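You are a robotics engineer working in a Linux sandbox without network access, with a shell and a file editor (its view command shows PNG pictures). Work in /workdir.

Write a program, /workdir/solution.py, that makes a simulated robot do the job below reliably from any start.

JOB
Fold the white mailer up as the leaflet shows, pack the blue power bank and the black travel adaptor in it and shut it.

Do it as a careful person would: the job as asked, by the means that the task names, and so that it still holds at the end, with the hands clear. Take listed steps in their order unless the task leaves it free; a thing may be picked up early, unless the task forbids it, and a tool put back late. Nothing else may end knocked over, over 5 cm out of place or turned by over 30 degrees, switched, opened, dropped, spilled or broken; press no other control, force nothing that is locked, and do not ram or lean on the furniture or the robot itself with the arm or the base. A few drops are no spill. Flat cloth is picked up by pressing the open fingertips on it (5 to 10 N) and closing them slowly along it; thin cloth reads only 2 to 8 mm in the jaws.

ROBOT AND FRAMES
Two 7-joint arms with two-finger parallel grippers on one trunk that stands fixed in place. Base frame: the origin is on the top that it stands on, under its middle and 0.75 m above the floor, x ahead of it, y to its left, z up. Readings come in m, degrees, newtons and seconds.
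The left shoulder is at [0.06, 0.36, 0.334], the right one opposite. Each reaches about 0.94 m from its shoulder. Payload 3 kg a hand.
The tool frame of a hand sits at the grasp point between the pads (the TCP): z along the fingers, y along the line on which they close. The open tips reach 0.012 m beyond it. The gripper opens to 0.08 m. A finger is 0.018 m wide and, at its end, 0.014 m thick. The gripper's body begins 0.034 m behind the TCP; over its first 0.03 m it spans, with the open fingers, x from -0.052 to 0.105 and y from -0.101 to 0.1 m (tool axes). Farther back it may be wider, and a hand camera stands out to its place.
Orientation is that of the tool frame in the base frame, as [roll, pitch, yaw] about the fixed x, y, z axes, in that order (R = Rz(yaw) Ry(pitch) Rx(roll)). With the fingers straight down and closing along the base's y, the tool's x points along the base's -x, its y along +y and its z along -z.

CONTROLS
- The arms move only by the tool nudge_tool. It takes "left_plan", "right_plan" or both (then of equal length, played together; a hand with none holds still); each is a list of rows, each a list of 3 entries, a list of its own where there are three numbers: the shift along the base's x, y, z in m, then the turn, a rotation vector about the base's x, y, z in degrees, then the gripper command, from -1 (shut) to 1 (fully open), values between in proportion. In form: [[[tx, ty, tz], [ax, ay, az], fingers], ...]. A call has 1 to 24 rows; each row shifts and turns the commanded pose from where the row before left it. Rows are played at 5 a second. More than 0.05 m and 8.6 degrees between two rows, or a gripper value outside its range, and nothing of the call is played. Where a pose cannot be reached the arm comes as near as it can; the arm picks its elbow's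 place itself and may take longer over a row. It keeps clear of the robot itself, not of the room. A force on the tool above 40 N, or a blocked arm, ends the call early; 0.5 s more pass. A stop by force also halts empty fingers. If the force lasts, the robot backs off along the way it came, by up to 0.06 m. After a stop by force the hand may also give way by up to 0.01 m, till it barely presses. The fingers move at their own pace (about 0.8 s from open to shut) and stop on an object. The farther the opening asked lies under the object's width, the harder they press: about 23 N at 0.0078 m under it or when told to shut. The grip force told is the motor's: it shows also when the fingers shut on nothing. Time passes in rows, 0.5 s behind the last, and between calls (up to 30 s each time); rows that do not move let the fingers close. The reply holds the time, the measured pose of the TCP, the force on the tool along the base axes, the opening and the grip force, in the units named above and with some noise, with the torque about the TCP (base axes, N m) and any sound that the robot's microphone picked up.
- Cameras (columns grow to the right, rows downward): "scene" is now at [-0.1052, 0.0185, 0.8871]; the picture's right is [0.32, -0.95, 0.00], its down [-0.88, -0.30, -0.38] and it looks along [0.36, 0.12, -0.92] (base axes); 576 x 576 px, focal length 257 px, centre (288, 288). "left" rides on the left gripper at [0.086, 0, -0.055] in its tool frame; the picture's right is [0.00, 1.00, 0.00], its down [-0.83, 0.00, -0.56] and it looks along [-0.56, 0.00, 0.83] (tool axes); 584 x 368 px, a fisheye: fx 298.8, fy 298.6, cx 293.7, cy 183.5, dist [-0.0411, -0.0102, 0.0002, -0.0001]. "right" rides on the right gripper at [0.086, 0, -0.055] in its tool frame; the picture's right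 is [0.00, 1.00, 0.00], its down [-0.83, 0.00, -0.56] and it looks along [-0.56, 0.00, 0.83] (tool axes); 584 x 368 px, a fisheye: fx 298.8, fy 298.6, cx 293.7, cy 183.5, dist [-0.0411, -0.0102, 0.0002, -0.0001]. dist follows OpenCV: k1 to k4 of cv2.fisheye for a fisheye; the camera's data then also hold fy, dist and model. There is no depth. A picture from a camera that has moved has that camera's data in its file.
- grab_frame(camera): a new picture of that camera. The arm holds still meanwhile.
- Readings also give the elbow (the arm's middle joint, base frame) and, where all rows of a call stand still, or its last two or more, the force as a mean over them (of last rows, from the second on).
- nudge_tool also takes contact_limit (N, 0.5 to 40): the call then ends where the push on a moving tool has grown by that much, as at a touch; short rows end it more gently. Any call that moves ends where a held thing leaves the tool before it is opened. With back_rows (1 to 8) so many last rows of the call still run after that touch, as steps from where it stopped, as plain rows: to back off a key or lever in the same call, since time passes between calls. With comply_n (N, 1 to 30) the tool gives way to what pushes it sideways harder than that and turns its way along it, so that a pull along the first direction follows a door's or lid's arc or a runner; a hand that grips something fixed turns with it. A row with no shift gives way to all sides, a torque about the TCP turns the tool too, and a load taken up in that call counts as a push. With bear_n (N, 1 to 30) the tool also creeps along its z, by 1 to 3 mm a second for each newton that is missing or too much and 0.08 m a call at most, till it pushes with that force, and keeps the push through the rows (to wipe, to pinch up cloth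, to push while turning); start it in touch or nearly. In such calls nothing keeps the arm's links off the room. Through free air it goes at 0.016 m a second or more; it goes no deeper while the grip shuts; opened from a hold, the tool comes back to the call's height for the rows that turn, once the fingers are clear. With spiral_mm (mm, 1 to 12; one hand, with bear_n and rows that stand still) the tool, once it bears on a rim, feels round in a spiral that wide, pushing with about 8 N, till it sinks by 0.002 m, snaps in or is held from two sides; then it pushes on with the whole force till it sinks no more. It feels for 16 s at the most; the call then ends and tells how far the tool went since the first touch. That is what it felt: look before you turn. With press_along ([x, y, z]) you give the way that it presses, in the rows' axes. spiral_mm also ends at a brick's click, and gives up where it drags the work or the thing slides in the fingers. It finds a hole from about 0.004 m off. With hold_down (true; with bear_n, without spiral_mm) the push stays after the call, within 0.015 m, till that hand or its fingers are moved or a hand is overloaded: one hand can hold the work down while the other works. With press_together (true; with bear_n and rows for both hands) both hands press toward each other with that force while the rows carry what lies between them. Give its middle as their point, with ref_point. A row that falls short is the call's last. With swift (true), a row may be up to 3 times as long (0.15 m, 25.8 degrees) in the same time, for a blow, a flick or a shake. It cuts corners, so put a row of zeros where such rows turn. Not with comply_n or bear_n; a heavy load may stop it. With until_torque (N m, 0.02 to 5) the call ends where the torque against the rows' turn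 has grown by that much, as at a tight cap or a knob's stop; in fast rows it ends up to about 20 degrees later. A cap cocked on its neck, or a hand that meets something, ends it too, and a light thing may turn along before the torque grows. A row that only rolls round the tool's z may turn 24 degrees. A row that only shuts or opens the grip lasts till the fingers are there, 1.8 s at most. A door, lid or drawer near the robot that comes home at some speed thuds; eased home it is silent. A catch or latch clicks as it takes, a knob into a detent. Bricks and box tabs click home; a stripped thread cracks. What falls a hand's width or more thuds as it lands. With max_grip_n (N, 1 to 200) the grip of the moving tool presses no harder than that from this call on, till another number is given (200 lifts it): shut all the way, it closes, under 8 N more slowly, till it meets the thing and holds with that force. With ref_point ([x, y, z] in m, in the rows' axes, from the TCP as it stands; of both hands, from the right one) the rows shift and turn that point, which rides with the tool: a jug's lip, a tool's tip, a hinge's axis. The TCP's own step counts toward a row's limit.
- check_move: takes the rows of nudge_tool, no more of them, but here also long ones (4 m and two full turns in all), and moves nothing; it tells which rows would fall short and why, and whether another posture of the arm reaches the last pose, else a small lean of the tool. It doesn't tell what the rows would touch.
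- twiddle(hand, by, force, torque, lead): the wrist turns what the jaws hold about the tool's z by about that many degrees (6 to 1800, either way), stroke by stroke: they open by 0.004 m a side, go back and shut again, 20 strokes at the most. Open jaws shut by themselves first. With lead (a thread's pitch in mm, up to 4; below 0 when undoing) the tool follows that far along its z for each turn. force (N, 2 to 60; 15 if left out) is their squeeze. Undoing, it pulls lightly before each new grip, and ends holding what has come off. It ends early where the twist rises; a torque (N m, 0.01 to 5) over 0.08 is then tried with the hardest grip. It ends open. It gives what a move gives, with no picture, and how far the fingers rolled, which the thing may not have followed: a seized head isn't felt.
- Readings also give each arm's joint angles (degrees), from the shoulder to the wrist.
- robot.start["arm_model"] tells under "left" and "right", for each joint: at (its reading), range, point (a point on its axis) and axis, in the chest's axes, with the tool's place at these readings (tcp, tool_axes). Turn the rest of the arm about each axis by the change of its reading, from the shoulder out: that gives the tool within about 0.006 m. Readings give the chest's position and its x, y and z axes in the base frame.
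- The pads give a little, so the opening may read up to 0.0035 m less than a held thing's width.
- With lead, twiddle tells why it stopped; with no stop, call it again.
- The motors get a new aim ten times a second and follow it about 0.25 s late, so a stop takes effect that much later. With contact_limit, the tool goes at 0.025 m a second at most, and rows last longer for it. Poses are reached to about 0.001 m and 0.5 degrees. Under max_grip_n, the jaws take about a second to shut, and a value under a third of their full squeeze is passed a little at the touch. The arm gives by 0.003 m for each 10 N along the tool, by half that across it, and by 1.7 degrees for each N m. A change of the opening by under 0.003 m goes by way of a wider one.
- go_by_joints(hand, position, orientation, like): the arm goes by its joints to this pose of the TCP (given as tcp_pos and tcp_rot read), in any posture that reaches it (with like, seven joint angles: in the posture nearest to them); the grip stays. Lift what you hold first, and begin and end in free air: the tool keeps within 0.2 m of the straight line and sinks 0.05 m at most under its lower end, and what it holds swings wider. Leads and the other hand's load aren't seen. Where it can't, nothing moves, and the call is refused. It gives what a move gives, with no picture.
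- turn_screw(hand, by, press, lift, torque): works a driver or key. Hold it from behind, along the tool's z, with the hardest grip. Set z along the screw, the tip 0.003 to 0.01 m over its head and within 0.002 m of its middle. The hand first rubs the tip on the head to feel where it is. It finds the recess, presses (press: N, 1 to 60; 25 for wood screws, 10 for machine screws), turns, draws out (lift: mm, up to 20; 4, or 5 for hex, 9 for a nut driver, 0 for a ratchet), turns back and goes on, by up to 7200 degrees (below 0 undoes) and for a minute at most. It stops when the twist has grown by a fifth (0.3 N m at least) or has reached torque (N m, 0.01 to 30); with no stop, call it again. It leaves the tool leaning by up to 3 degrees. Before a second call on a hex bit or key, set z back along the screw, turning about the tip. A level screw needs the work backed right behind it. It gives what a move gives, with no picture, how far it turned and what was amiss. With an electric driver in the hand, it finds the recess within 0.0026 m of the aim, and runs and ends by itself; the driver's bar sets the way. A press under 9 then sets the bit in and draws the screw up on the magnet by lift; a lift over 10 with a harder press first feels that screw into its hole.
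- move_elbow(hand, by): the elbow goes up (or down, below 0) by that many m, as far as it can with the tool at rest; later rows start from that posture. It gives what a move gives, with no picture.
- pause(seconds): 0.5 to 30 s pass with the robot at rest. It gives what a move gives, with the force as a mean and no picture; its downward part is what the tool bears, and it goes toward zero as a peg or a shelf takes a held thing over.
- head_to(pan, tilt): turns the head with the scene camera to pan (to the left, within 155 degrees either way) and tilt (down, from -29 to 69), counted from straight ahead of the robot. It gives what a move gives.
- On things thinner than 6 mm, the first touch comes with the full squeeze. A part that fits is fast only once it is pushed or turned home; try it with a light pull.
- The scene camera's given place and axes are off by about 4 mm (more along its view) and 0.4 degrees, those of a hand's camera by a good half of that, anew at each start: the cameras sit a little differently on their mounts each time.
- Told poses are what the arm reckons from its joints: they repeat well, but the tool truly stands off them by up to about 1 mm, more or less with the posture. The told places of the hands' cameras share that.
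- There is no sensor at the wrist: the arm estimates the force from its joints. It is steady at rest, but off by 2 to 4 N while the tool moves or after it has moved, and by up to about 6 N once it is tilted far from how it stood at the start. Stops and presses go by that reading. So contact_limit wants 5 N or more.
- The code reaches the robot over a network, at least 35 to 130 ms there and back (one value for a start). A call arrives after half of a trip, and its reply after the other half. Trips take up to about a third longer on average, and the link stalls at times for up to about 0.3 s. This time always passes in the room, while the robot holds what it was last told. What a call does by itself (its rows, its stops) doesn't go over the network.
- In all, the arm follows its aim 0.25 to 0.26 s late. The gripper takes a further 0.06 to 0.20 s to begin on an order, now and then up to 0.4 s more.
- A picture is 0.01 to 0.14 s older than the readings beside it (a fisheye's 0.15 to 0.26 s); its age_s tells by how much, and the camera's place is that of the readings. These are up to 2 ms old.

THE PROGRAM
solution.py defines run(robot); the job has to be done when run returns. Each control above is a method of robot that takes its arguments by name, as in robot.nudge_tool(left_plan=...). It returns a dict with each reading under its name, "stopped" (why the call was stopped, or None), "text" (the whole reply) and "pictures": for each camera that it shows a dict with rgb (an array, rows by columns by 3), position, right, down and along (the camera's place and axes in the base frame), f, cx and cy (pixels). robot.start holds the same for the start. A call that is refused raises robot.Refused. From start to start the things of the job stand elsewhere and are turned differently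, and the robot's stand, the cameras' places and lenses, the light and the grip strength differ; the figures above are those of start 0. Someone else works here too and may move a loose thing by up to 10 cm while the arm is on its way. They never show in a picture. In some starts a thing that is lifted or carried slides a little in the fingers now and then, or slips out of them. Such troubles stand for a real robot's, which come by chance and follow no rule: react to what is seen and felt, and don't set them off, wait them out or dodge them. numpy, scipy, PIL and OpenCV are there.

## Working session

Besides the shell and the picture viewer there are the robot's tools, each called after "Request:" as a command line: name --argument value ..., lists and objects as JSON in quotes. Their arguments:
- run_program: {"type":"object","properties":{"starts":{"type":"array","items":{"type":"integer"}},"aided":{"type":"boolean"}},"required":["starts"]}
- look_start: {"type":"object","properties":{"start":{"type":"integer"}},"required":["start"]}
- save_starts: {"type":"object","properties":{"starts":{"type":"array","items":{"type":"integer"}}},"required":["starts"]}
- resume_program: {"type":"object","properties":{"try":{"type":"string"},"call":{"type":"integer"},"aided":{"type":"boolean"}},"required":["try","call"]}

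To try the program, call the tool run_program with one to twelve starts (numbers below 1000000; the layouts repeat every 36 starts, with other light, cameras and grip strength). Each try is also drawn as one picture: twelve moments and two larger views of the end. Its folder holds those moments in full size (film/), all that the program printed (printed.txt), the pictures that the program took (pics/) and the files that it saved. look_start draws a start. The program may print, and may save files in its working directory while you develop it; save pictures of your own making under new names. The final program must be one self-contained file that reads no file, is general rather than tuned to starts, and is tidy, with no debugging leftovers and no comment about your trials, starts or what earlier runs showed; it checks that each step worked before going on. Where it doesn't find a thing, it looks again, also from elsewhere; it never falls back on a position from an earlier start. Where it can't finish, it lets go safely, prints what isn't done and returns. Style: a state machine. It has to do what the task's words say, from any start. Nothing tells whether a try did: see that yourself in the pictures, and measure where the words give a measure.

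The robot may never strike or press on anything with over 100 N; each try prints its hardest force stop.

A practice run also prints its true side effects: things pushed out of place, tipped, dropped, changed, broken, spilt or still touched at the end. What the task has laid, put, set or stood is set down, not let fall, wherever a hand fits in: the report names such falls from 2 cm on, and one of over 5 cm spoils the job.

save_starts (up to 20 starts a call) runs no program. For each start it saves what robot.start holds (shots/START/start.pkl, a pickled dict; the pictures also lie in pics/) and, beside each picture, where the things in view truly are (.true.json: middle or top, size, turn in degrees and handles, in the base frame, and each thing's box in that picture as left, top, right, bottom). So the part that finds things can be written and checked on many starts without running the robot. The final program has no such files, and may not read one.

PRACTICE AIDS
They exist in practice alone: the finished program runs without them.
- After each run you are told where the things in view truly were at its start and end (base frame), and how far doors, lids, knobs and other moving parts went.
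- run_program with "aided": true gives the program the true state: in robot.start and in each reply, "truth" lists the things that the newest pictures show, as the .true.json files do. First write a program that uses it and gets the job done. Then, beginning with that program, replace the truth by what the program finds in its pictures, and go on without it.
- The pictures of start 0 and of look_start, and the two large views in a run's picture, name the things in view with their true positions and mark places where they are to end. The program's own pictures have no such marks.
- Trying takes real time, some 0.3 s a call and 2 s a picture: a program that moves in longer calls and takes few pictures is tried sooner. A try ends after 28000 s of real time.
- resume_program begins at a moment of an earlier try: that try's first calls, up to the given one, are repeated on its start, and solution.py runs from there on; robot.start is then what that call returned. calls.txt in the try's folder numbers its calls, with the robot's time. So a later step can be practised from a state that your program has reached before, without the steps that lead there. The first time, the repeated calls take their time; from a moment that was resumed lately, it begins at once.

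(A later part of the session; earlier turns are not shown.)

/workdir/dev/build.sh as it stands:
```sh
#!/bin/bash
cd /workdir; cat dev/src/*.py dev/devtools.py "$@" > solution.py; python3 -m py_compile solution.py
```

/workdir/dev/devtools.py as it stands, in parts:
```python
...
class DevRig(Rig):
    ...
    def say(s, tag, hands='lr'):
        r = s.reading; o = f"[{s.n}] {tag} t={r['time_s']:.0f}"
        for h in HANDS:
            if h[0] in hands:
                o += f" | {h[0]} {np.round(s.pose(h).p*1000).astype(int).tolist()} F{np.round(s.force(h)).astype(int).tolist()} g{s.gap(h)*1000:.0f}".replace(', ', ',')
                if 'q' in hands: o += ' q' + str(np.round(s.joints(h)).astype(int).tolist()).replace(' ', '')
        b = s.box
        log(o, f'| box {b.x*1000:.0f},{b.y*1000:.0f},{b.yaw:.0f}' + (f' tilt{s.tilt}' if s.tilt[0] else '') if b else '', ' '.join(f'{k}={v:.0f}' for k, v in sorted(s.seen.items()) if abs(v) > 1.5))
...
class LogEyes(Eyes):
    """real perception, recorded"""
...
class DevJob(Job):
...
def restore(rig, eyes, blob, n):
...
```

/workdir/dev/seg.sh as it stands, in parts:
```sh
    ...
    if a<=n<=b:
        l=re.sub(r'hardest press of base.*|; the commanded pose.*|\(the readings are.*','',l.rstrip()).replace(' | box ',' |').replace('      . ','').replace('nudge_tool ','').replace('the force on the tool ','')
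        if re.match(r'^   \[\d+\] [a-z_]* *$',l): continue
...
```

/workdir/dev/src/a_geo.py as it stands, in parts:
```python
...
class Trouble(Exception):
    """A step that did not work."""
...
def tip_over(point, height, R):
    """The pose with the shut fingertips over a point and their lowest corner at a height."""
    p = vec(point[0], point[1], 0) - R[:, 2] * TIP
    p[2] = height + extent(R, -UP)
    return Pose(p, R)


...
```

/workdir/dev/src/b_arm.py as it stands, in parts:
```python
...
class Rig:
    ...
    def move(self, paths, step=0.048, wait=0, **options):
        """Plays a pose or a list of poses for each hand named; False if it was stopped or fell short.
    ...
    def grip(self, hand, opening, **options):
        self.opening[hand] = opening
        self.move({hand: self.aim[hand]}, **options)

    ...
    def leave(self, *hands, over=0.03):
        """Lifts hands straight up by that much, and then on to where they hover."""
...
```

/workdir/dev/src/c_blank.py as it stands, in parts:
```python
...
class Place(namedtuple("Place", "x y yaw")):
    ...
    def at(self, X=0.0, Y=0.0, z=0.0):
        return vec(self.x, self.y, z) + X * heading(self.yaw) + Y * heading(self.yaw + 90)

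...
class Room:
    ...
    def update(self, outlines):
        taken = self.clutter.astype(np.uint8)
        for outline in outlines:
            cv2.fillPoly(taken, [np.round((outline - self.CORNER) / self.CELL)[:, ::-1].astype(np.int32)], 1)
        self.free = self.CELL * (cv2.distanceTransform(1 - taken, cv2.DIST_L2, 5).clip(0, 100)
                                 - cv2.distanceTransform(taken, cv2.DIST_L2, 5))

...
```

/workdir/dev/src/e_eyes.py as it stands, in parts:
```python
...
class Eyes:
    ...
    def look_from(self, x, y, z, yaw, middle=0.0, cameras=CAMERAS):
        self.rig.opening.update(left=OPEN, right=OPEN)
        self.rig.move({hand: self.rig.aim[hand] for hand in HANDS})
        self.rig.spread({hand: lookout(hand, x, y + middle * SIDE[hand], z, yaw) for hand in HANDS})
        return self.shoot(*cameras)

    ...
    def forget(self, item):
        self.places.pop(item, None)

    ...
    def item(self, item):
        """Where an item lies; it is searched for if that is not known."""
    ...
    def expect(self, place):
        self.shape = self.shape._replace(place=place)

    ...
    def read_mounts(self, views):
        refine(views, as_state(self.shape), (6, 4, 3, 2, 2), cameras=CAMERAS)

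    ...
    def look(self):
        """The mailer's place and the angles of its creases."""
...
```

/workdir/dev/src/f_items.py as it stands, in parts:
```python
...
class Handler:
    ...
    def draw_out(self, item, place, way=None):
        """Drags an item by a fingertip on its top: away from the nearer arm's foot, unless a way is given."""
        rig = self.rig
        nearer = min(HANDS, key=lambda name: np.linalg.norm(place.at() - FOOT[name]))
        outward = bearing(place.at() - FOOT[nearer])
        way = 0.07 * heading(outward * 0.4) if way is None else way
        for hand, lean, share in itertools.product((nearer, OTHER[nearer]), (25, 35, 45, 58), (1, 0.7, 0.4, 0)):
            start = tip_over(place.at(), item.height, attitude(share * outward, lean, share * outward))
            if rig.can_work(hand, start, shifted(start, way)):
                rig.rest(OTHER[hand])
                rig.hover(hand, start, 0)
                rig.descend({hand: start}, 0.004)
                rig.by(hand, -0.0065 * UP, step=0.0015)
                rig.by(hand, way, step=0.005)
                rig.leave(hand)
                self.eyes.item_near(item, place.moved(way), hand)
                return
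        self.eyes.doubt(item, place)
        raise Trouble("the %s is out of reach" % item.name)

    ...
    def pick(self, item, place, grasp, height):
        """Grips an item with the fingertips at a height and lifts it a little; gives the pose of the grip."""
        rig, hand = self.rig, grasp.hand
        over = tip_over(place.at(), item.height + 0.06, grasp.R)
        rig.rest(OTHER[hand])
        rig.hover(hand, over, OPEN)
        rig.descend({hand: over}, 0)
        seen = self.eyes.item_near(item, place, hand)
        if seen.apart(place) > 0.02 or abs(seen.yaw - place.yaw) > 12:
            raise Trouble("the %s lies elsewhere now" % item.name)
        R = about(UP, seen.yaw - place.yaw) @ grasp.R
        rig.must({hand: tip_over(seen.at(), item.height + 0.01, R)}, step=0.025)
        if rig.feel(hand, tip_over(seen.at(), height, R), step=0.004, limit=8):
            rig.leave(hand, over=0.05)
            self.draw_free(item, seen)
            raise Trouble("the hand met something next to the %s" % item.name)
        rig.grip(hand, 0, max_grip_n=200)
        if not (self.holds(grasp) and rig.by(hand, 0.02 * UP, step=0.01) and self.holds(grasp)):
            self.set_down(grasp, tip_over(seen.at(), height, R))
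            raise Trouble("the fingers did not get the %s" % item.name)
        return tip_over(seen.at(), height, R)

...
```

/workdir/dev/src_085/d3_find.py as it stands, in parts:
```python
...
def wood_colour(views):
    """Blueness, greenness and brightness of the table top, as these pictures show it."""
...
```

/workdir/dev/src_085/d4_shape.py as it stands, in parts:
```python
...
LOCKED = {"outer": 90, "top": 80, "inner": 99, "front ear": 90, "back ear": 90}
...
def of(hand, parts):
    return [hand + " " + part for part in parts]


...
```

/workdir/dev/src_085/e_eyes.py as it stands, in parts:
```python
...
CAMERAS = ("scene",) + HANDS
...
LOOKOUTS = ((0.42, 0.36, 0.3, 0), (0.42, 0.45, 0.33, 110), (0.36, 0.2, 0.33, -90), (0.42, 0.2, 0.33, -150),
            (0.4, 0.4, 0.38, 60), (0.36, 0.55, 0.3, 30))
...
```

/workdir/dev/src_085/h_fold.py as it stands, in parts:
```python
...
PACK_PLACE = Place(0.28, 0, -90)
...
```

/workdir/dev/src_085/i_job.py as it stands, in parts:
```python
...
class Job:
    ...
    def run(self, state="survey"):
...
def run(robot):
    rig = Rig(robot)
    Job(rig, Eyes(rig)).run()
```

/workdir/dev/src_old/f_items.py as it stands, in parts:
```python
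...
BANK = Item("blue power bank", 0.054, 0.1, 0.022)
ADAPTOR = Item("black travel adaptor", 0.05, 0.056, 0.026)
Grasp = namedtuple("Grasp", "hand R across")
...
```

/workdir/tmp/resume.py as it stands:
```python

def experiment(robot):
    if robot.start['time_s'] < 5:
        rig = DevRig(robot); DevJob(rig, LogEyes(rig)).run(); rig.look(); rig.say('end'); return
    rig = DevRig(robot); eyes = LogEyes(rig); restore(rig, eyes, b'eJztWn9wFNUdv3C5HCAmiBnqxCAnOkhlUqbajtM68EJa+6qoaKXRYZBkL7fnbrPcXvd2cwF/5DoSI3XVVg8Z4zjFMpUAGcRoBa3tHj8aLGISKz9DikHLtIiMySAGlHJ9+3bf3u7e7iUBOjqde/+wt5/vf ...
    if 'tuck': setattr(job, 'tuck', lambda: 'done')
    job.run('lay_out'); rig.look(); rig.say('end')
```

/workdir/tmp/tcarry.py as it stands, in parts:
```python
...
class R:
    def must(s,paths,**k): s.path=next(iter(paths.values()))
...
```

```bash
cd /workdir; python3 - <<'E'
p='dev/src/f_items.py'; s=open(p).read()
s=s.replace("(25, 35, 45, 58), (1, 0.7","(0, 13, 25, 35, 45, 58), (1, 0.7")
s=s.replace("rig.must({hand: tip_over(seen.at(), item.height + 0.01, R)}, step=0.025)","rig.must({hand: tip_over(seen.at(), 0.05, R)}, step=0.025)")
open(p,'w').write(s)
import pickle,zlib,base64
S=pickle.load(open('runs/072_start60/snaps.pkl','rb')); ks=[k for k in sorted(S) if S[k]['state']=='pack']; print(ks)
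d=S[ks[0]]; d['mounts']={c:[0]*6 for c in d['mounts']}; d['places']={'black travel adaptor':(0.3,0.662,52)}; d['things']={}
open('tmp/r168_head.py','w').write('''
BLOB168=%r
def setup168(robot):
    rig = DevRig(robot); eyes = LogEyes(rig); restore(rig, eyes, BLOB168, 563); eyes.fast = of('left', LOCKED) + of('right', LOCKED)
    rig.opening.update(left=0.08, right=0.08); eyes.expect(PACK_PLACE)
    views = eyes.look_from(*LOOKOUTS[1]) + eyes.look_from(*LOOKOUTS[2])
    for c in CAMERAS: eyes.woods[c][:] = wood_colour([v for v in views if v.camera == c])
    eyes.look(); eyes.read_mounts(eyes.views + views)
    return rig, eyes, DevJob(rig, eyes)
''' % base64.b64encode(zlib.compress(pickle.dumps(d))))
open('tmp/r168_a.py','w').write('''
def experiment(robot):
    rig, eyes, job = setup168(robot)
    H = job.handler; plain = H.carry; drops = [(-0.135, 0.01), (-0.17, -0.02)]
    def carry(item, grasp, goal, low):
        plain(item, grasp, goal, low)
        if item == ADAPTOR and goal.p[2] > 0.09 and drops:
            X, Y = drops.pop(0); box = eyes.shape.place
            rig.move({grasp.hand: tip_over(box.at(X, Y), 0.09, goal.R)}, step=0.02)
            rig.grip(grasp.hand, 0.08); rig.leave(grasp.hand); eyes.forget(item); raise Trouble('test drop')
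    H.carry = carry
    job.STATES = {**job.STATES, 'pack': ('packing', 16)}
    job.lid = lambda: 'done'
    job.run('pack'); rig.look(); rig.say('end')
''')
E
dev/build.sh tmp/r168_head.py tmp/r168_a.py
```

```text
[561, 569, 590, 629, 653]
```

Request:
resume_program --try "085_start168" --call 563 --aided true

```text
start 168: the program ran to its end; ended at 1601 s after 408 calls; force stops 12, the hardest at 46 N; side effects: none; picture: runs/086_start168/film.png
truly, at the start (base frame, m): white mailer middle [0.16, 0.188, 0.002], turned -140.0 degrees; blue power bank middle [0.12, 0.568, 0.011], turned -107.0 degrees; white mailer inside top [0.162, 0.185, 0.003], turned -140.0 degrees; black travel adaptor middle [0.089, -0.173, 0.013], turned -122.0 degrees; yellow long-sleeved t-shirt middle [0.565, 0.044, 0.024], its own corners (two of the hem, then the upper outer ends) [[0.627, 0.084, 0.009], [0.631, 0.044, 0.006], [0.601, -0.035, 0.008], [0.488, 0.052, 0.006]], the middle of its top edge [0.589, -0.038, 0.006], 18% lying open; laundry tray middle [0.56, 0.19, 0.02], turned -90.0 degrees; white mailer left lid wing middle [0.369, 0.111, 0.002], turned to 0.0 degrees (shut 90.0, open 0.0); white mailer tuck flap middle [0.346, -0.031, 0.002], turned to -0.0 degrees (shut 90.0, open 0.0); white mailer lid middle [0.286, 0.04, 0.002], turned to -0.0 degrees (shut 90.0, open 0.0)
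truly, at the end (base frame, m): white mailer middle [0.296, -0.011, 0.002], turned -88.0 degrees; blue power bank middle [0.299, 0.047, 0.014], turned -88.0 degrees; white mailer inside top [0.3, -0.011, 0.003], turned -88.0 degrees; black travel adaptor middle [0.315, 0.34, 0.013], turned -120.0 degrees; folded teal t-shirt middle [0.305, -0.398, 0.031], turned -89.0 degrees; red t-shirt middle [0.554, 0.342, 0.023], its own corners (two of the hem, then the upper outer ends) [[0.638, 0.311, 0.007], [0.556, 0.297, 0.025], [0.523, 0.389, 0.006], [0.633, 0.227, 0.006]], the middle of its top edge [0.463, 0.347, 0.008], 26% lying open; folded teal t-shirt middle [0.313, -0.393, 0.01], turned -91.0 degrees; white mailer right lid wing middle [0.421, -0.091, 0.107], turned to 84.7 degrees (shut 90.0, open 0.0); white mailer left lid wing middle [0.414, 0.077, 0.107], turned to 86.9 degrees (shut 90.0, open 0.0); laundry tray middle [0.564, 0.192, 0.02], turned -89.0 degrees; white mailer right wall top middle [0.3, -0.101, 0.075], turned to 82.2 degrees (shut 90.0, open 0.0); white mailer right outer wall middle [0.3, -0.104, 0.038], turned to 89.7 degrees (shut 90.0, open 0.0); white mailer left wall top middle [0.293, 0.079, 0.074], turned to 94.5 degrees (shut 90.0, open 0.0); white mailer right inner wall middle [0.3, -0.097, 0.039], turned to 97.1 degrees (shut 90.0, open 0.0); white mailer left back ear middle [0.328, 0.081, 0.037], turned to 89.5 degrees (shut 90.0, open 0.0); white mailer left outer wall middle [0.293, 0.083, 0.038], turned to 89.7 degrees (shut 90.0, open 0.0)
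truly, parts that move: white mailer left lid wing turns from 90 (shut) to 0 (open) degrees: 0 at the start, -0.3 to 154 on the way, 86.9 at the end; white mailer tuck flap turns from 90 (shut) to 0 (open) degrees: -0 at the start, -0 to 107.6 on the way, 58.6 at the end; white mailer lid turns from 90 (shut) to 0 (open) degrees: -0 at the start, -135.5 to 1.3 on the way, -84.1 at the end; white mailer left inner wall turns from 90 (shut) to 0 (open) degrees: 0 at the start, 0 to 108.6 on the way, 85.5 at the end; white mailer left wall top turns from 90 (shut) to 0 (open) degrees: 0 at the start, 0 to 99.6 on the way, 94.5 at the end; white mailer left outer wall turns from 90 (shut) to 0 (open) degrees: 0 at the start, -0.1 to 90.3 on the way, 89.7 at the end; white mailer left front ear turns from 90 (shut) to 0 (open) degrees: -0 at the start, -10 to 146.7 on the way, 89.6 at the end; white mailer left back ear turns from 90 (shut) to 0 (open) degrees: 0 at the start, -1.9 to 152.9 on the way, 89.5 at the end
While packing: the hand met something next to the blue power bank.
While packing: test drop.
While packing: the hand met something next to the black travel adaptor.
While packing: a move was stopped or fell short.
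While packing: the hand met something next to the black travel adaptor.
While packing: the hand met something next to the black travel adaptor.
While packing: the hand met something next to the black travel adaptor.
While packing: the hand met something next to the black travel adaptor.
While packing: the black travel adaptor slipped out of the fingers.
While packing: the black travel adaptor slipped out of the fingers.
While packing: the black travel adaptor slipped out of the fingers.
Not done: packing, shutting the lid.
```

```bash
cd /workdir; cut -c1-235 runs/086_start168/log.txt | grep -v "^  packed" | sed 's/the commanded pose.*//; s/(the readings are.*//' | head -150
```

```text
[584] SHAPE3 0.83 err 0.9,0.8,0.2 T+5 t=1023 | box 280,0,-90 B=89 F=90 L=-79 T=59 lbe=90 lfe=90 li=100 lo=90 lt=80 lw=87 rbe=90 rfe=90 ri=97 ro=90 rt=82 rw=87
== pack [584] t=1023
  item blue  0.367,0.398,33 err -2.0,-1.1,2.0 
  item blue  0.368,0.400,32 err -0.6,0.8,1.0 
   [598] nudge_tool stopped in row 10 (left hand): the force on the tool changed by as much as was asked; 
  item blue  0.336,0.417,32 err -0.9,-0.8,0.0 
[607]   draw_out t=1054 | box 280,0,-90 lbe=90 lt=80 lw=87 ri=97 ro=90 rt=82 rw=87
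[607] TROUBLE the hand met something next to the blue power bank @pack:2345>pack:1530>put_aside:1519>take:1505>pick:1468 t=1054 | l [385,420,200] F[0,0,-1] g0 q[-8,-18,-2,158,-2,54,-2] | r [420,-360,260] F[1,0,0] g80 q[0,-28,0,158,0,50
== pack [607] t=1054
[614] SHAPE3 0.93 err 0.5,2.9,0.2  t=1061 | box 280,0,-90 B=89 F=90 L=-79 T=59 lbe=90 lfe=90 li=100 lo=90 lt=80 lw=87 rbe=90 rfe=90 ri=97 ro=90 rt=82 rw=87
  item blue  0.337,0.419,32 err -0.4,0.9,0.0 
[623]   pick t=1076 | box 280,0,-90 lbe=90 li=100 lt=80 lw=87 ri=97 ro=90 rt=82 rw=87
[625]   carry t=1083 | box 280,0,-90 B=89 L=-79 T=59 ri=97 ro=90 rt=82 rw=87
[629]   set_down t=1089 | box 280,0,-90 B=89 L=-79 T=59 ri=97 ro=90 rt=82 rw=87
  item blue  0.101,0.740,174 err 1.3,-1.0,-0.5 
[631]   pack t=1090 | box 280,0,-90 B=89 L=-79 T=59 ri=97 ro=90 rt=82 rw=87
== pack [631] t=1090
[638] SHAPE3 0.92 err 0.5,2.9,0.0  t=1097 | box 280,0,-90 B=89 F=90 L=-79 T=59 lbe=90 lfe=90 li=100 lo=90 lt=80 lw=87 rbe=90 rfe=90 ri=97 ro=90 rt=82 rw=87
  item blue  0.101,0.743,174 err 0.6,2.1,-0.5 
[647]   pick t=1114 | box 280,0,-90 B=89 L=-79 T=59 ri=97 ro=90 rt=82 rw=87
[649]   carry t=1125 | box 280,0,-90 B=89 F=90 L=-79 T=59 lbe=90 li=100 lt=80 lw=87 ri=97 ro=90 rt=82
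   [652] nudge_tool stopped in row 9 (left hand): the force on the tool changed by as much as was asked; 
[656]   pack t=1138 | box 279,3,-90 B=89 F=90 L=-79 T=59 lbe=90 li=99 lt=80 lw=87 ri=97 ro=90 rt=82 rw=87
== pack [656] t=1138
[663] SHAPE3 0.93 err 0.4,2.6,-0.1  t=1145 | box 279,3,-90 B=89 F=90 L=-79 T=59 lbe=90 lfe=90 li=99 lo=90 lt=80 lw=87 rbe=90 rfe=90 ri=97 ro=90 rt=82 rw=87
  item black 0.303,0.661,51 err 3.2,-1.4,-1.0 
[672]   pick t=1161 | box 279,3,-90 B=89 L=-79 T=59 ri=97 ro=90 rt=82 rw=87
[674]   carry t=1170 | box 279,3,-90 B=89 F=90 L=-79 T=59 lbe=90 li=99 lt=80 lw=87 ri=97 ro=90 rt=82
[677] TROUBLE test drop @pack:2345>pack:1543>take:1507>put_in:1536>carry:2544 t=1173 | l [306,141,200] F[0,0,-2] g80 q[10,-31,36,166,27,42,22] | r [420,-360,260] F[2,0,0] g80 q[0,-28,0,158,0,50,0] | box 279,3,-90 B=89 F=90 L=-79 T=59 l
== pack [677] t=1173
[684] SHAPE3 0.92 err 0.6,2.7,-0.0  t=1180 | box 279,3,-90 B=89 F=90 L=-79 T=59 lbe=90 lfe=90 li=99 lo=90 lt=80 lw=87 rbe=90 rfe=90 ri=97 ro=90 rt=82 rw=87
  item black 0.295,0.141,171 err 4.2,-1.1,-8.0 
  item black 0.294,0.141,87 err 2.6,-1.5,-2.0 
   [698] nudge_tool stopped in row 10 (right hand): the force on the tool changed by as much as was asked; 
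  item black 0.294,0.143,86 err -0.5,0.4,-2.5 
[708]   draw_out t=1221 | box 295,4,-91 B=89 F=90 L=-83 T=59 li=85 lo=90 lt=95 lw=87 rt=82 rw=86
[708] TROUBLE the hand met something next to the black travel adaptor @pack:2345>pack:1543>take:1505>pick:1468 t=1221 | l [332,173,201] F[-1,1,-2] g0 q[36,-18,-1,158,-3,54,-6] | r [420,-360,260] F[1,-1,0] g80 q[-1,-28,1,158,1,50,-1] | 
== pack [708] t=1221
[715] SHAPE3 0.92 err 0.1,2.6,-0.1 T+5 t=1228 | box 295,4,-91 B=89 F=90 L=-83 T=59 lbe=90 lfe=90 li=85 lo=90 lt=95 lw=87 rbe=90 rfe=90 ri=97 ro=90 rt=82 rw=86
  item black 0.292,0.143,88 err -1.8,0.5,-1.0 
   [721] nudge_tool stopped in row 2 (right hand): the force on the tool passed its limit at 46 N 
   [723] nudge_tool stopped in row 3 (right hand): the force on the tool passed its limit at 46 N 
   [725] nudge_tool stopped in row 6 (right hand): the force on the tool passed its limit at 41 N 
[726] TROUBLE a move was stopped or fell short @pack:2345>pack:1543>take:1505>pick:1464>must:2403>must:290 t=1243 | l [420,360,260] F[1,0,0] g80 q[1,-28,-1,158,-1,50,0] | r [293,148,85] F[0,1,4] g80 q[61,26,4,124,-5,32,-108] | box 293,
== pack [729] t=1246
[736] SHAPE3 0.91 err 0.7,2.7,-0.1 T+5 t=1252 | box 293,-1,-92 B=89 F=90 L=-83 T=59 lbe=90 lfe=90 li=86 lo=90 lt=94 lw=87 rbe=90 rfe=90 ri=97 ro=90 rt=82 rw=86
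  item black 0.293,0.143,88 err -1.3,0.3,-1.0 
   [742] nudge_tool stopped in row 2 (right hand): the force on the tool passed its limit at 44 N 
   [744] nudge_tool stopped in row 3 (right hand): the force on the tool passed its limit at 40 N 
   [747] nudge_tool stopped in row 8 (right hand): the force on the tool changed by as much as was asked; 
  item black 0.298,0.150,88 err -0.1,0.9,-2.5 
[757]   draw_out t=1285 | box 310,-18,-90 B=89 F=90 L=-83 T=59 lbe=90 li=86 lo=90 lt=94 lw=87 rw=86
[757] TROUBLE the hand met something next to the black travel adaptor @pack:2345>pack:1543>take:1505>pick:1468 t=1285 | l [334,176,200] F[0,0,-1] g0 q[36,-18,-1,158,-3,53,-6] | r [420,-360,260] F[1,1,0] g80 q[0,-28,0,158,0,50,0] | box 
== pack [757] t=1285
[764] SHAPE3 0.92 err 0.4,2.7,0.0 T+6 t=1292 | box 310,-18,-90 B=89 F=90 L=-83 T=59 lbe=90 lfe=90 li=86 lo=90 lt=94 lw=87 rbe=90 rfe=90 ri=97 ro=90 rt=82 rw=86
[772]   take_front t=1302 | box 310,-18,-90 B=89 F=90 lbe=90 lfe=90 li=86 lo=90 lt=94 rbe=90 rfe=90 ri=97 ro=90 rt=82
[775]   drop_front t=1306 | box 281,-3,-90 B=89 F=90 lfe=90 li=86 lo=90 lt=94 rbe=90 rfe=90 ri=97 ro=90 rt=82 rw=86
== pack [775] t=1306
[782] SHAPE3 0.92 err 0.4,2.8,-0.2 T+5 t=1312 | box 281,-3,-90 B=89 F=90 L=-83 T=59 lbe=90 lfe=90 li=86 lo=90 lt=94 lw=87 rbe=90 rfe=90 ri=97 ro=90 rt=82 rw=86
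  item black 0.297,0.149,92 err -1.4,-0.1,1.5 
   [789] nudge_tool stopped in row 5 (right hand): the force on the tool changed by as much as was asked; 
  item black 0.301,0.160,92 err -1.0,1.1,1.0 
[799]   draw_out t=1339 | box 290,-12,-89 B=89 F=90 L=-84 T=59 lbe=90 li=86 lo=90 lt=95 lw=87
[799] TROUBLE the hand met something next to the black travel adaptor @pack:2345>pack:1543>take:1505>pick:1468 t=1339 | l [340,186,200] F[0,1,0] g0 q[36,-18,-4,158,-4,53,-6] | r [420,-360,260] F[0,1,-1] g80 q[0,-28,0,158,0,50,0] | box 
== pack [799] t=1339
[806] SHAPE3 0.92 err 0.3,2.7,0.1 T+5 t=1346 | box 290,-12,-89 B=89 F=90 L=-84 T=59 lbe=90 lfe=90 li=86 lo=90 lt=95 lw=87 rbe=90 rfe=90 ri=97 ro=90 rt=82 rw=85
  item black 0.300,0.159,92 err -1.7,0.0,1.0 
   [813] nudge_tool stopped in row 7 (left hand): the force on the tool changed by as much as was asked; 
  item black 0.306,0.173,93 err -0.8,1.6,1.0 
[821]   draw_out t=1370 | box 296,-11,-88 B=89 F=90 L=-84 T=59 lbe=90 li=86 lo=90 lt=95 lw=87
[821] TROUBLE the hand met something next to the black travel adaptor @pack:2345>pack:1530>put_aside:1519>take:1505>pick:1468 t=1370 | l [346,196,200] F[-1,1,-1] g0 q[32,-18,-2,158,-3,53,-7] | r [420,-360,260] F[1,0,0] g80 q[0,-28,0,15
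== pack [821] t=1370
[828] SHAPE3 0.92 err 0.4,2.7,0.2 T+5 t=1376 | box 296,-11,-88 B=89 F=90 L=-84 T=59 lbe=90 lfe=90 li=86 lo=90 lt=95 lw=87 rbe=90 rfe=90 ri=97 ro=90 rt=82 rw=85
  item black 0.305,0.171,93 err -1.8,0.5,1.0 
   [835] nudge_tool stopped in row 7 (left hand): the force on the tool changed by as much as was asked; 
  item black 0.315,0.206,96 err -0.2,2.4,2.5 
[843]   draw_out t=1400 | box 296,-11,-88 B=89 F=90 L=-84 T=59 lbe=90 li=86 lo=90 lt=94 lw=87
[843] TROUBLE the hand met something next to the black travel adaptor @pack:2345>pack:1530>put_aside:1519>take:1505>pick:1468 t=1400 | l [354,208,200] F[0,1,-1] g0 q[30,-18,-2,158,-4,54,-7] | r [420,-360,260] F[2,0,1] g80 q[0,-28,0,158
== pack [843] t=1400
[850] SHAPE3 0.92 err 0.7,3.1,0.1 T+5 t=1407 | box 296,-11,-88 B=89 F=90 L=-84 T=59 lbe=90 lfe=90 li=86 lo=90 lt=94 lw=87 rbe=90 rfe=90 ri=97 ro=90 rt=82 rw=85
  item black 0.314,0.204,93 err -1.1,0.4,0.0 
[859]   pick t=1422 | box 296,-11,-88 B=89 F=90 L=-84 lbe=90 li=86 lo=90 lt=94 lw=87
[861]   carry t=1431 | box 296,-11,-88 B=89 L=-84 T=59 rbe=90 rfe=90 ri=97 ro=90 rt=82 rw=85
   [863] nudge_tool stopped in row 6 (left hand): the force on the tool changed by as much as was asked; 
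[865]   set_down t=1437 | box 296,-11,-88 B=89 L=-84 T=59 rbe=90 rfe=90 ri=97 ro=90 rt=82 rw=85
  item black 0.182,0.719,162 err 1.4,-1.8,-0.5 
[867]   pack t=1438 | box 296,-11,-88 B=89 L=-84 T=59 ri=97 ro=90 rt=82 rw=85
== pack [867] t=1438
[874] SHAPE3 0.92 err 0.5,2.9,0.0 T+5 t=1446 | box 296,-11,-88 B=89 F=90 L=-84 T=59 lbe=90 lfe=90 li=86 lo=90 lt=94 lw=87 rbe=90 rfe=90 ri=97 ro=90 rt=82 rw=85
  item black 0.182,0.722,160 err 1.0,1.2,-2.0 
[883]   pick t=1462 | box 296,-11,-88 B=89 L=-84 T=59 ri=97 ro=90 rt=82 rw=85
   [885] nudge_tool stopped in row 16 (left hand): the held thing left the tool; 
[886] TROUBLE the black travel adaptor slipped out of the fingers @pack:2345>pack:1543>take:1507>put_in:1536>carry:2540>carry:1494>check_grip:1451 t=1474 | l [300,152,114] F[0,2,-1] g0 q[19,-10,26,171,14,19,34] | r [420,-360,260] F[0,1
== pack [888] t=1477
[895] SHAPE3 0.92 err 0.4,2.9,0.0 T+5 t=1484 | box 296,-11,-88 B=89 F=90 L=-84 T=59 lbe=90 lfe=90 li=86 lo=90 lt=94 lw=87 rbe=90 rfe=90 ri=97 ro=90 rt=82 rw=85
  item black 0.323,0.307,38 err 0.6,2.4,5.5 
  item black 0.322,0.305,34 err -0.0,0.3,1.0 
[911]   pick t=1504 | box 296,-11,-88 B=89 lbe=90 lfe=90 li=86 lo=90 lt=94 lw=87 rw=85
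   [912] nudge_tool stopped in row 12 (left hand): the held thing left the tool; 
[915] TROUBLE the black travel adaptor slipped out of the fingers @pack:2345>pack:1530>put_aside:1519>take:1507><lambda>:1519>carry:2540>carry:1494>check_grip:1451 t=1518 | l [182,726,36] F[0,1,-1] g0 q[-39,26,-30,137,18,50,-14] | r [4
== pack [917] t=1521
[924] SHAPE3 0.92 err 0.7,3.0,0.1 T+5 t=1528 | box 296,-11,-88 B=89 F=90 L=-84 T=59 lbe=90 lfe=90 li=86 lo=90 lt=94 lw=87 rbe=90 rfe=90 ri=97 ro=90 rt=82 rw=85
  item black 0.334,0.400,67 err 1.2,2.8,1.0 
  item black 0.332,0.397,66 err -0.6,-0.1,0.0 
[940]   pick t=1548 | box 296,-11,-88 lbe=90 lfe=90 li=86 lo=90 lt=94 lw=87 rt=82 rw=85
[941]   carry t=1553 | box 296,-11,-88 B=89 L=-84 T=59 ri=97 ro=90 rt=82 rw=85
   [943] nudge_tool stopped in row 6 (left hand): the force on the tool changed by as much as was asked; 
[946]   set_down t=1560 | box 296,-11,-88 B=89 L=-84 T=59 ri=97 ro=90 rt=82 rw=85
  item black 0.180,0.719,160 err 0.5,-1.7,-1.5 
[948]   pack t=1561 | box 296,-11,-88 B=89 L=-84 T=59 ri=97 ro=90 rt=82 rw=85
== pack [948] t=1561
[955] SHAPE3 0.92 err 0.6,3.1,0.1 T+5 t=1568 | box 296,-11,-88 B=89 F=90 L=-84 T=59 lbe=90 lfe=90 li=86 lo=90 lt=94 lw=87 rbe=90 rfe=90 ri=97 ro=90 rt=82 rw=85
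  item black 0.181,0.723,160 err 0.9,2.0,-2.0 
[964]   pick t=1584 | box 296,-11,-88 B=89 L=-84 T=59 ri=97 ro=90 rt=82 rw=85
   [966] nudge_tool stopped in row 13 (left hand): the held thing left the tool; 
[967] TROUBLE the black travel adaptor slipped out of the fingers @pack:2345>pack:1543>take:1507>put_in:1536>carry:2540>carry:1494>check_grip:1451 t=1597 | l [301,153,114] F[0,1,-1] g0 q[19,-10,26,171,13,19,34] | r [420,-360,260] F[0,1
[971] end t=1601 | l [420,360,260] F[1,0,0] g0 | r [420,-359,260] F[0,1,0] g80 | box 296,-11,-88 lbe=90 li=86 lt=94 lw=87 ri=97 ro=90 rt=82 rw=85
```

View /workdir/runs/086_start168/film.png

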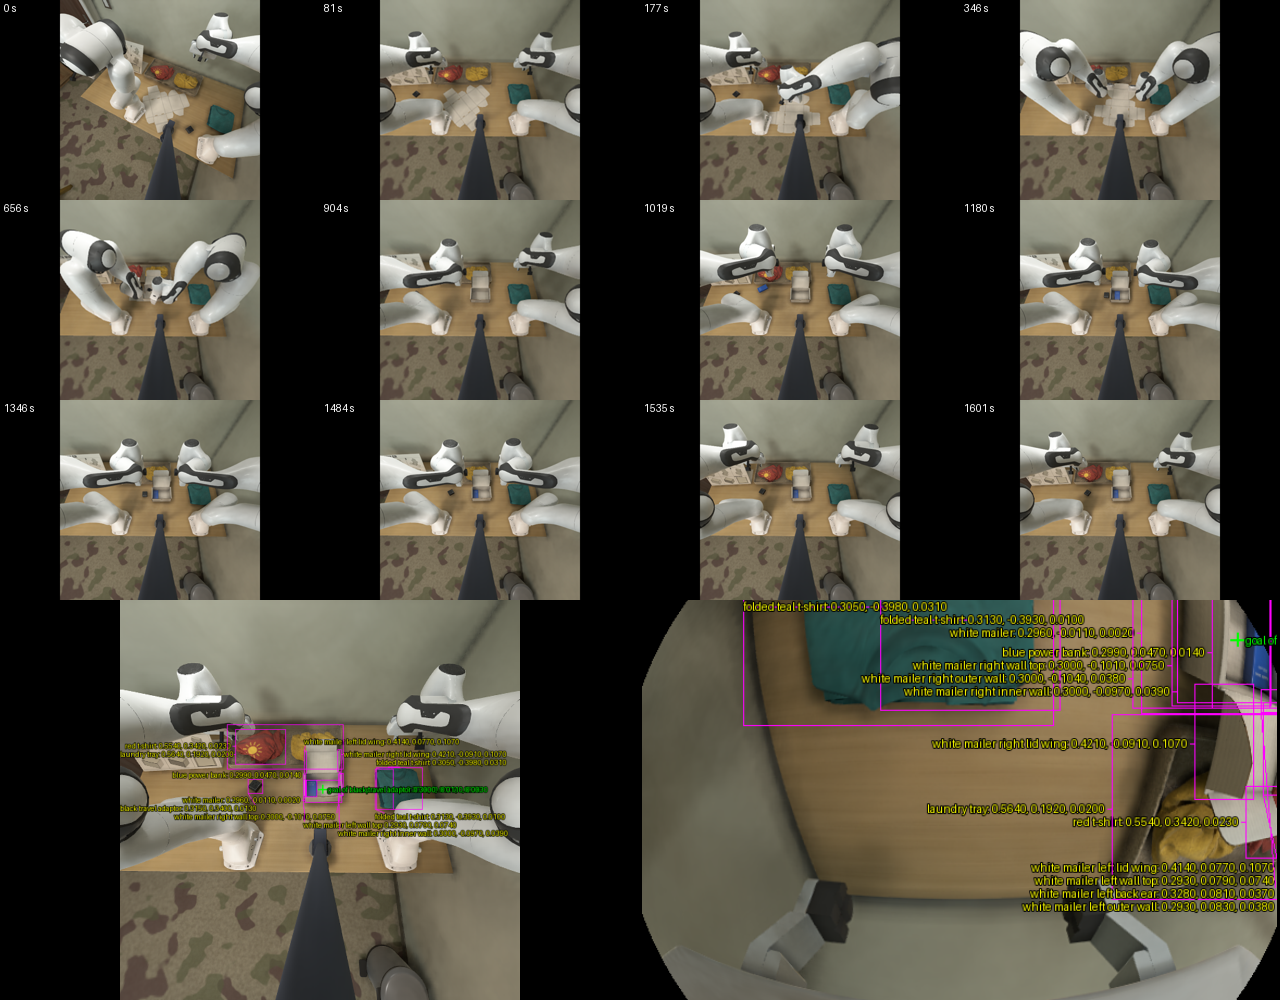

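```bash
cd /workdir; ls; ls dev dev/src; wc -l dev/src/*.py; diff -r dev/src dev/src_085
```

```text
__pycache__
dev
pics
runs
shots
solution.py
start0
tmp
dev:
build.sh
cam.py
data.py
devtools.py
e1.py
e10.py
e11.py
e2.py
e3.py
e4.py
e5.py
e6.py
e7.py
e8.py
e9.py
fitcol.py
fold.py
forced.py
full_truth.py
kin.py
last.sh
lg.sh
lib.py
lidsim.py
logs.sh
mk.py
mk.sh
mock.py
off.py
per.py
prise_x.py
push.py
res.py
seg.sh
short.sh
sl.sh
src
src_069
src_083
src_085
src_old
steps.py
steps2.py
steps3.py
steps4.py
tconf.py
titems.py
tlay.py
tpush.py
tshape.py
x1.py
x2.py
x3.py
x4.py
x5.py
x6.py
x7.py
x8.py
x9.py
y1.py
y2.py
y3.py
y4.py
y5.py
y6.py
y7.py
y8.py
y9.py
z1.py

dev/src:
a_geo.py
b_arm.py
c_blank.py
d1_view.py
d2_model.py
d3_find.py
d4_shape.py
e_eyes.py
f_items.py
g_slide.py
h_fold.py
i_job.py
    82 dev/src/a_geo.py
   333 dev/src/b_arm.py
   191 dev/src/c_blank.py
    91 dev/src/d1_view.py
   176 dev/src/d2_model.py
   136 dev/src/d3_find.py
   133 dev/src/d4_shape.py
   208 dev/src/e_eyes.py
   198 dev/src/f_items.py
    91 dev/src/g_slide.py
   559 dev/src/h_fold.py
   160 dev/src/i_job.py
  2358 total
diff -r dev/src/a_geo.py dev/src_085/a_geo.py
12d11
< from scipy.ndimage import minimum_filter1d
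diff -r dev/src/e_eyes.py dev/src_085/e_eyes.py
6,7c6
< # The folded mailer is as tall as a hand's body stands over the table, so it takes up more room on the map.
< FOLDED_OUTLINE = np.array([(-0.14, -0.11), (0.14, -0.11), (0.14, 0.235), (-0.14, 0.235)])
---
> FOLDED_OUTLINE = np.array([(-0.095, -0.065), (0.095, -0.065), (0.095, 0.19), (-0.095, 0.19)])
diff -r dev/src/f_items.py dev/src_085/f_items.py
64,65c64,65
<     def draw_out(self, item, place, way=None):
<         """Drags an item by a fingertip on its top: away from the nearer arm's foot, unless a way is given."""
---
>     def draw_out(self, item, place):
>         """Drags an item that no grasp reaches away from the nearer arm's foot, by a fingertip on its top."""
69,70c69,70
<         way = 0.07 * heading(outward * 0.4) if way is None else way
<         for hand, lean, share in itertools.product((nearer, OTHER[nearer]), (0, 13, 25, 35, 45, 58), (1, 0.7, 0.4, 0)):
---
>         way = 0.07 * heading(outward * 0.4)
>         for hand, lean, share in itertools.product((nearer, OTHER[nearer]), (25, 35, 45, 58), (1, 0.7, 0.4, 0)):
84,94d83
<     def draw_free(self, item, place):
<         """Drags an item away from what lies close by, where that leaves the fingers more room."""
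<         room = self.eyes.room_for(item, only_tall=True)
<         ways = np.vstack([(0, 0), 0.04 * COMPASS])
<         goals = place.at()[:2] + ways
<         radius = np.min([np.linalg.norm(goals - FOOT[hand][:2], axis=1) for hand in HANDS], 0)
<         best = np.argmax(np.minimum(room.distance(goals), 0.1) + 3 * np.minimum(room.inside(goals), 0.04)
<                          + 0.3 * np.minimum(radius, 0.32) - 0.01 * np.any(ways, 1))
<         if best:
<             self.draw_out(item, place, np.r_[ways[best], 0])
< 
114c103
<         rig.must({hand: tip_over(seen.at(), 0.05, R)}, step=0.025)
---
>         rig.must({hand: tip_over(seen.at(), item.height + 0.01, R)}, step=0.025)
116,118c105
<             rig.leave(hand, over=0.05)
<             self.draw_free(item, seen)
<             raise Trouble("the hand met something next to the %s" % item.name)
---
>             raise Trouble("a finger came down on the %s" % item.name)
126,129c113
<         """Takes an item round the arm's foot, low and over the table, so that a slip does no harm.
< 
<         The way bends inward round other things, and rises over them only where that does not help.
<         """
---
>         """Takes an item round the arm's foot, low and over the table, so that a slip does no harm."""
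132,142c116,121
<         inward = np.zeros(len(way))
<         for k, (azimuth, radius) in enumerate(way[:, :2]):
<             shifts = np.arange(0, max(radius - 0.24, 0.001), 0.005)
<             points = FOOT[hand] + np.outer(radius - shifts, heading(azimuth))
<             free = room.distance(points)
<             bend = free.max() > 0.07 and np.linalg.norm((points[0] - goal.p)[:2]) > 0.12
<             inward[k] = shifts[np.argmax(10 * np.minimum(room.inside(points), 0.045) + bend * np.minimum(free, 0.085))]
<         way[1:-1, 1] -= inward[1:-1]
<         way[1:-1, 5] = np.maximum(way[1:-1, 5], 250 * (0.31 - way[1:-1, 1]))
<         free = room.distance(np.array([from_polar(hand, values).p for values in way]))
<         way[:, 2] = low + TIP + np.interp(minimum_filter1d(free, 3), (0.06, 0.065, 0.11, 0.115), (0.09, 0.035, 0.035, 0.02))
---
>         for values in way[1:-1]:
>             while values[1] > 0.245 and room.inside(FOOT[hand] + values[1] * heading(values[0])) < 0.045:
>                 values[1] -= 0.005
>             values[5] = max(values[5], 170 * (0.31 - values[1]))
>         near_things = room.distance(np.array([from_polar(hand, values).p for values in way])) < 0.11
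>         way[:, 2] = low + TIP + np.where(np.convolve(near_things, np.ones(3), "same") > 0, 0.09, 0.02)
```

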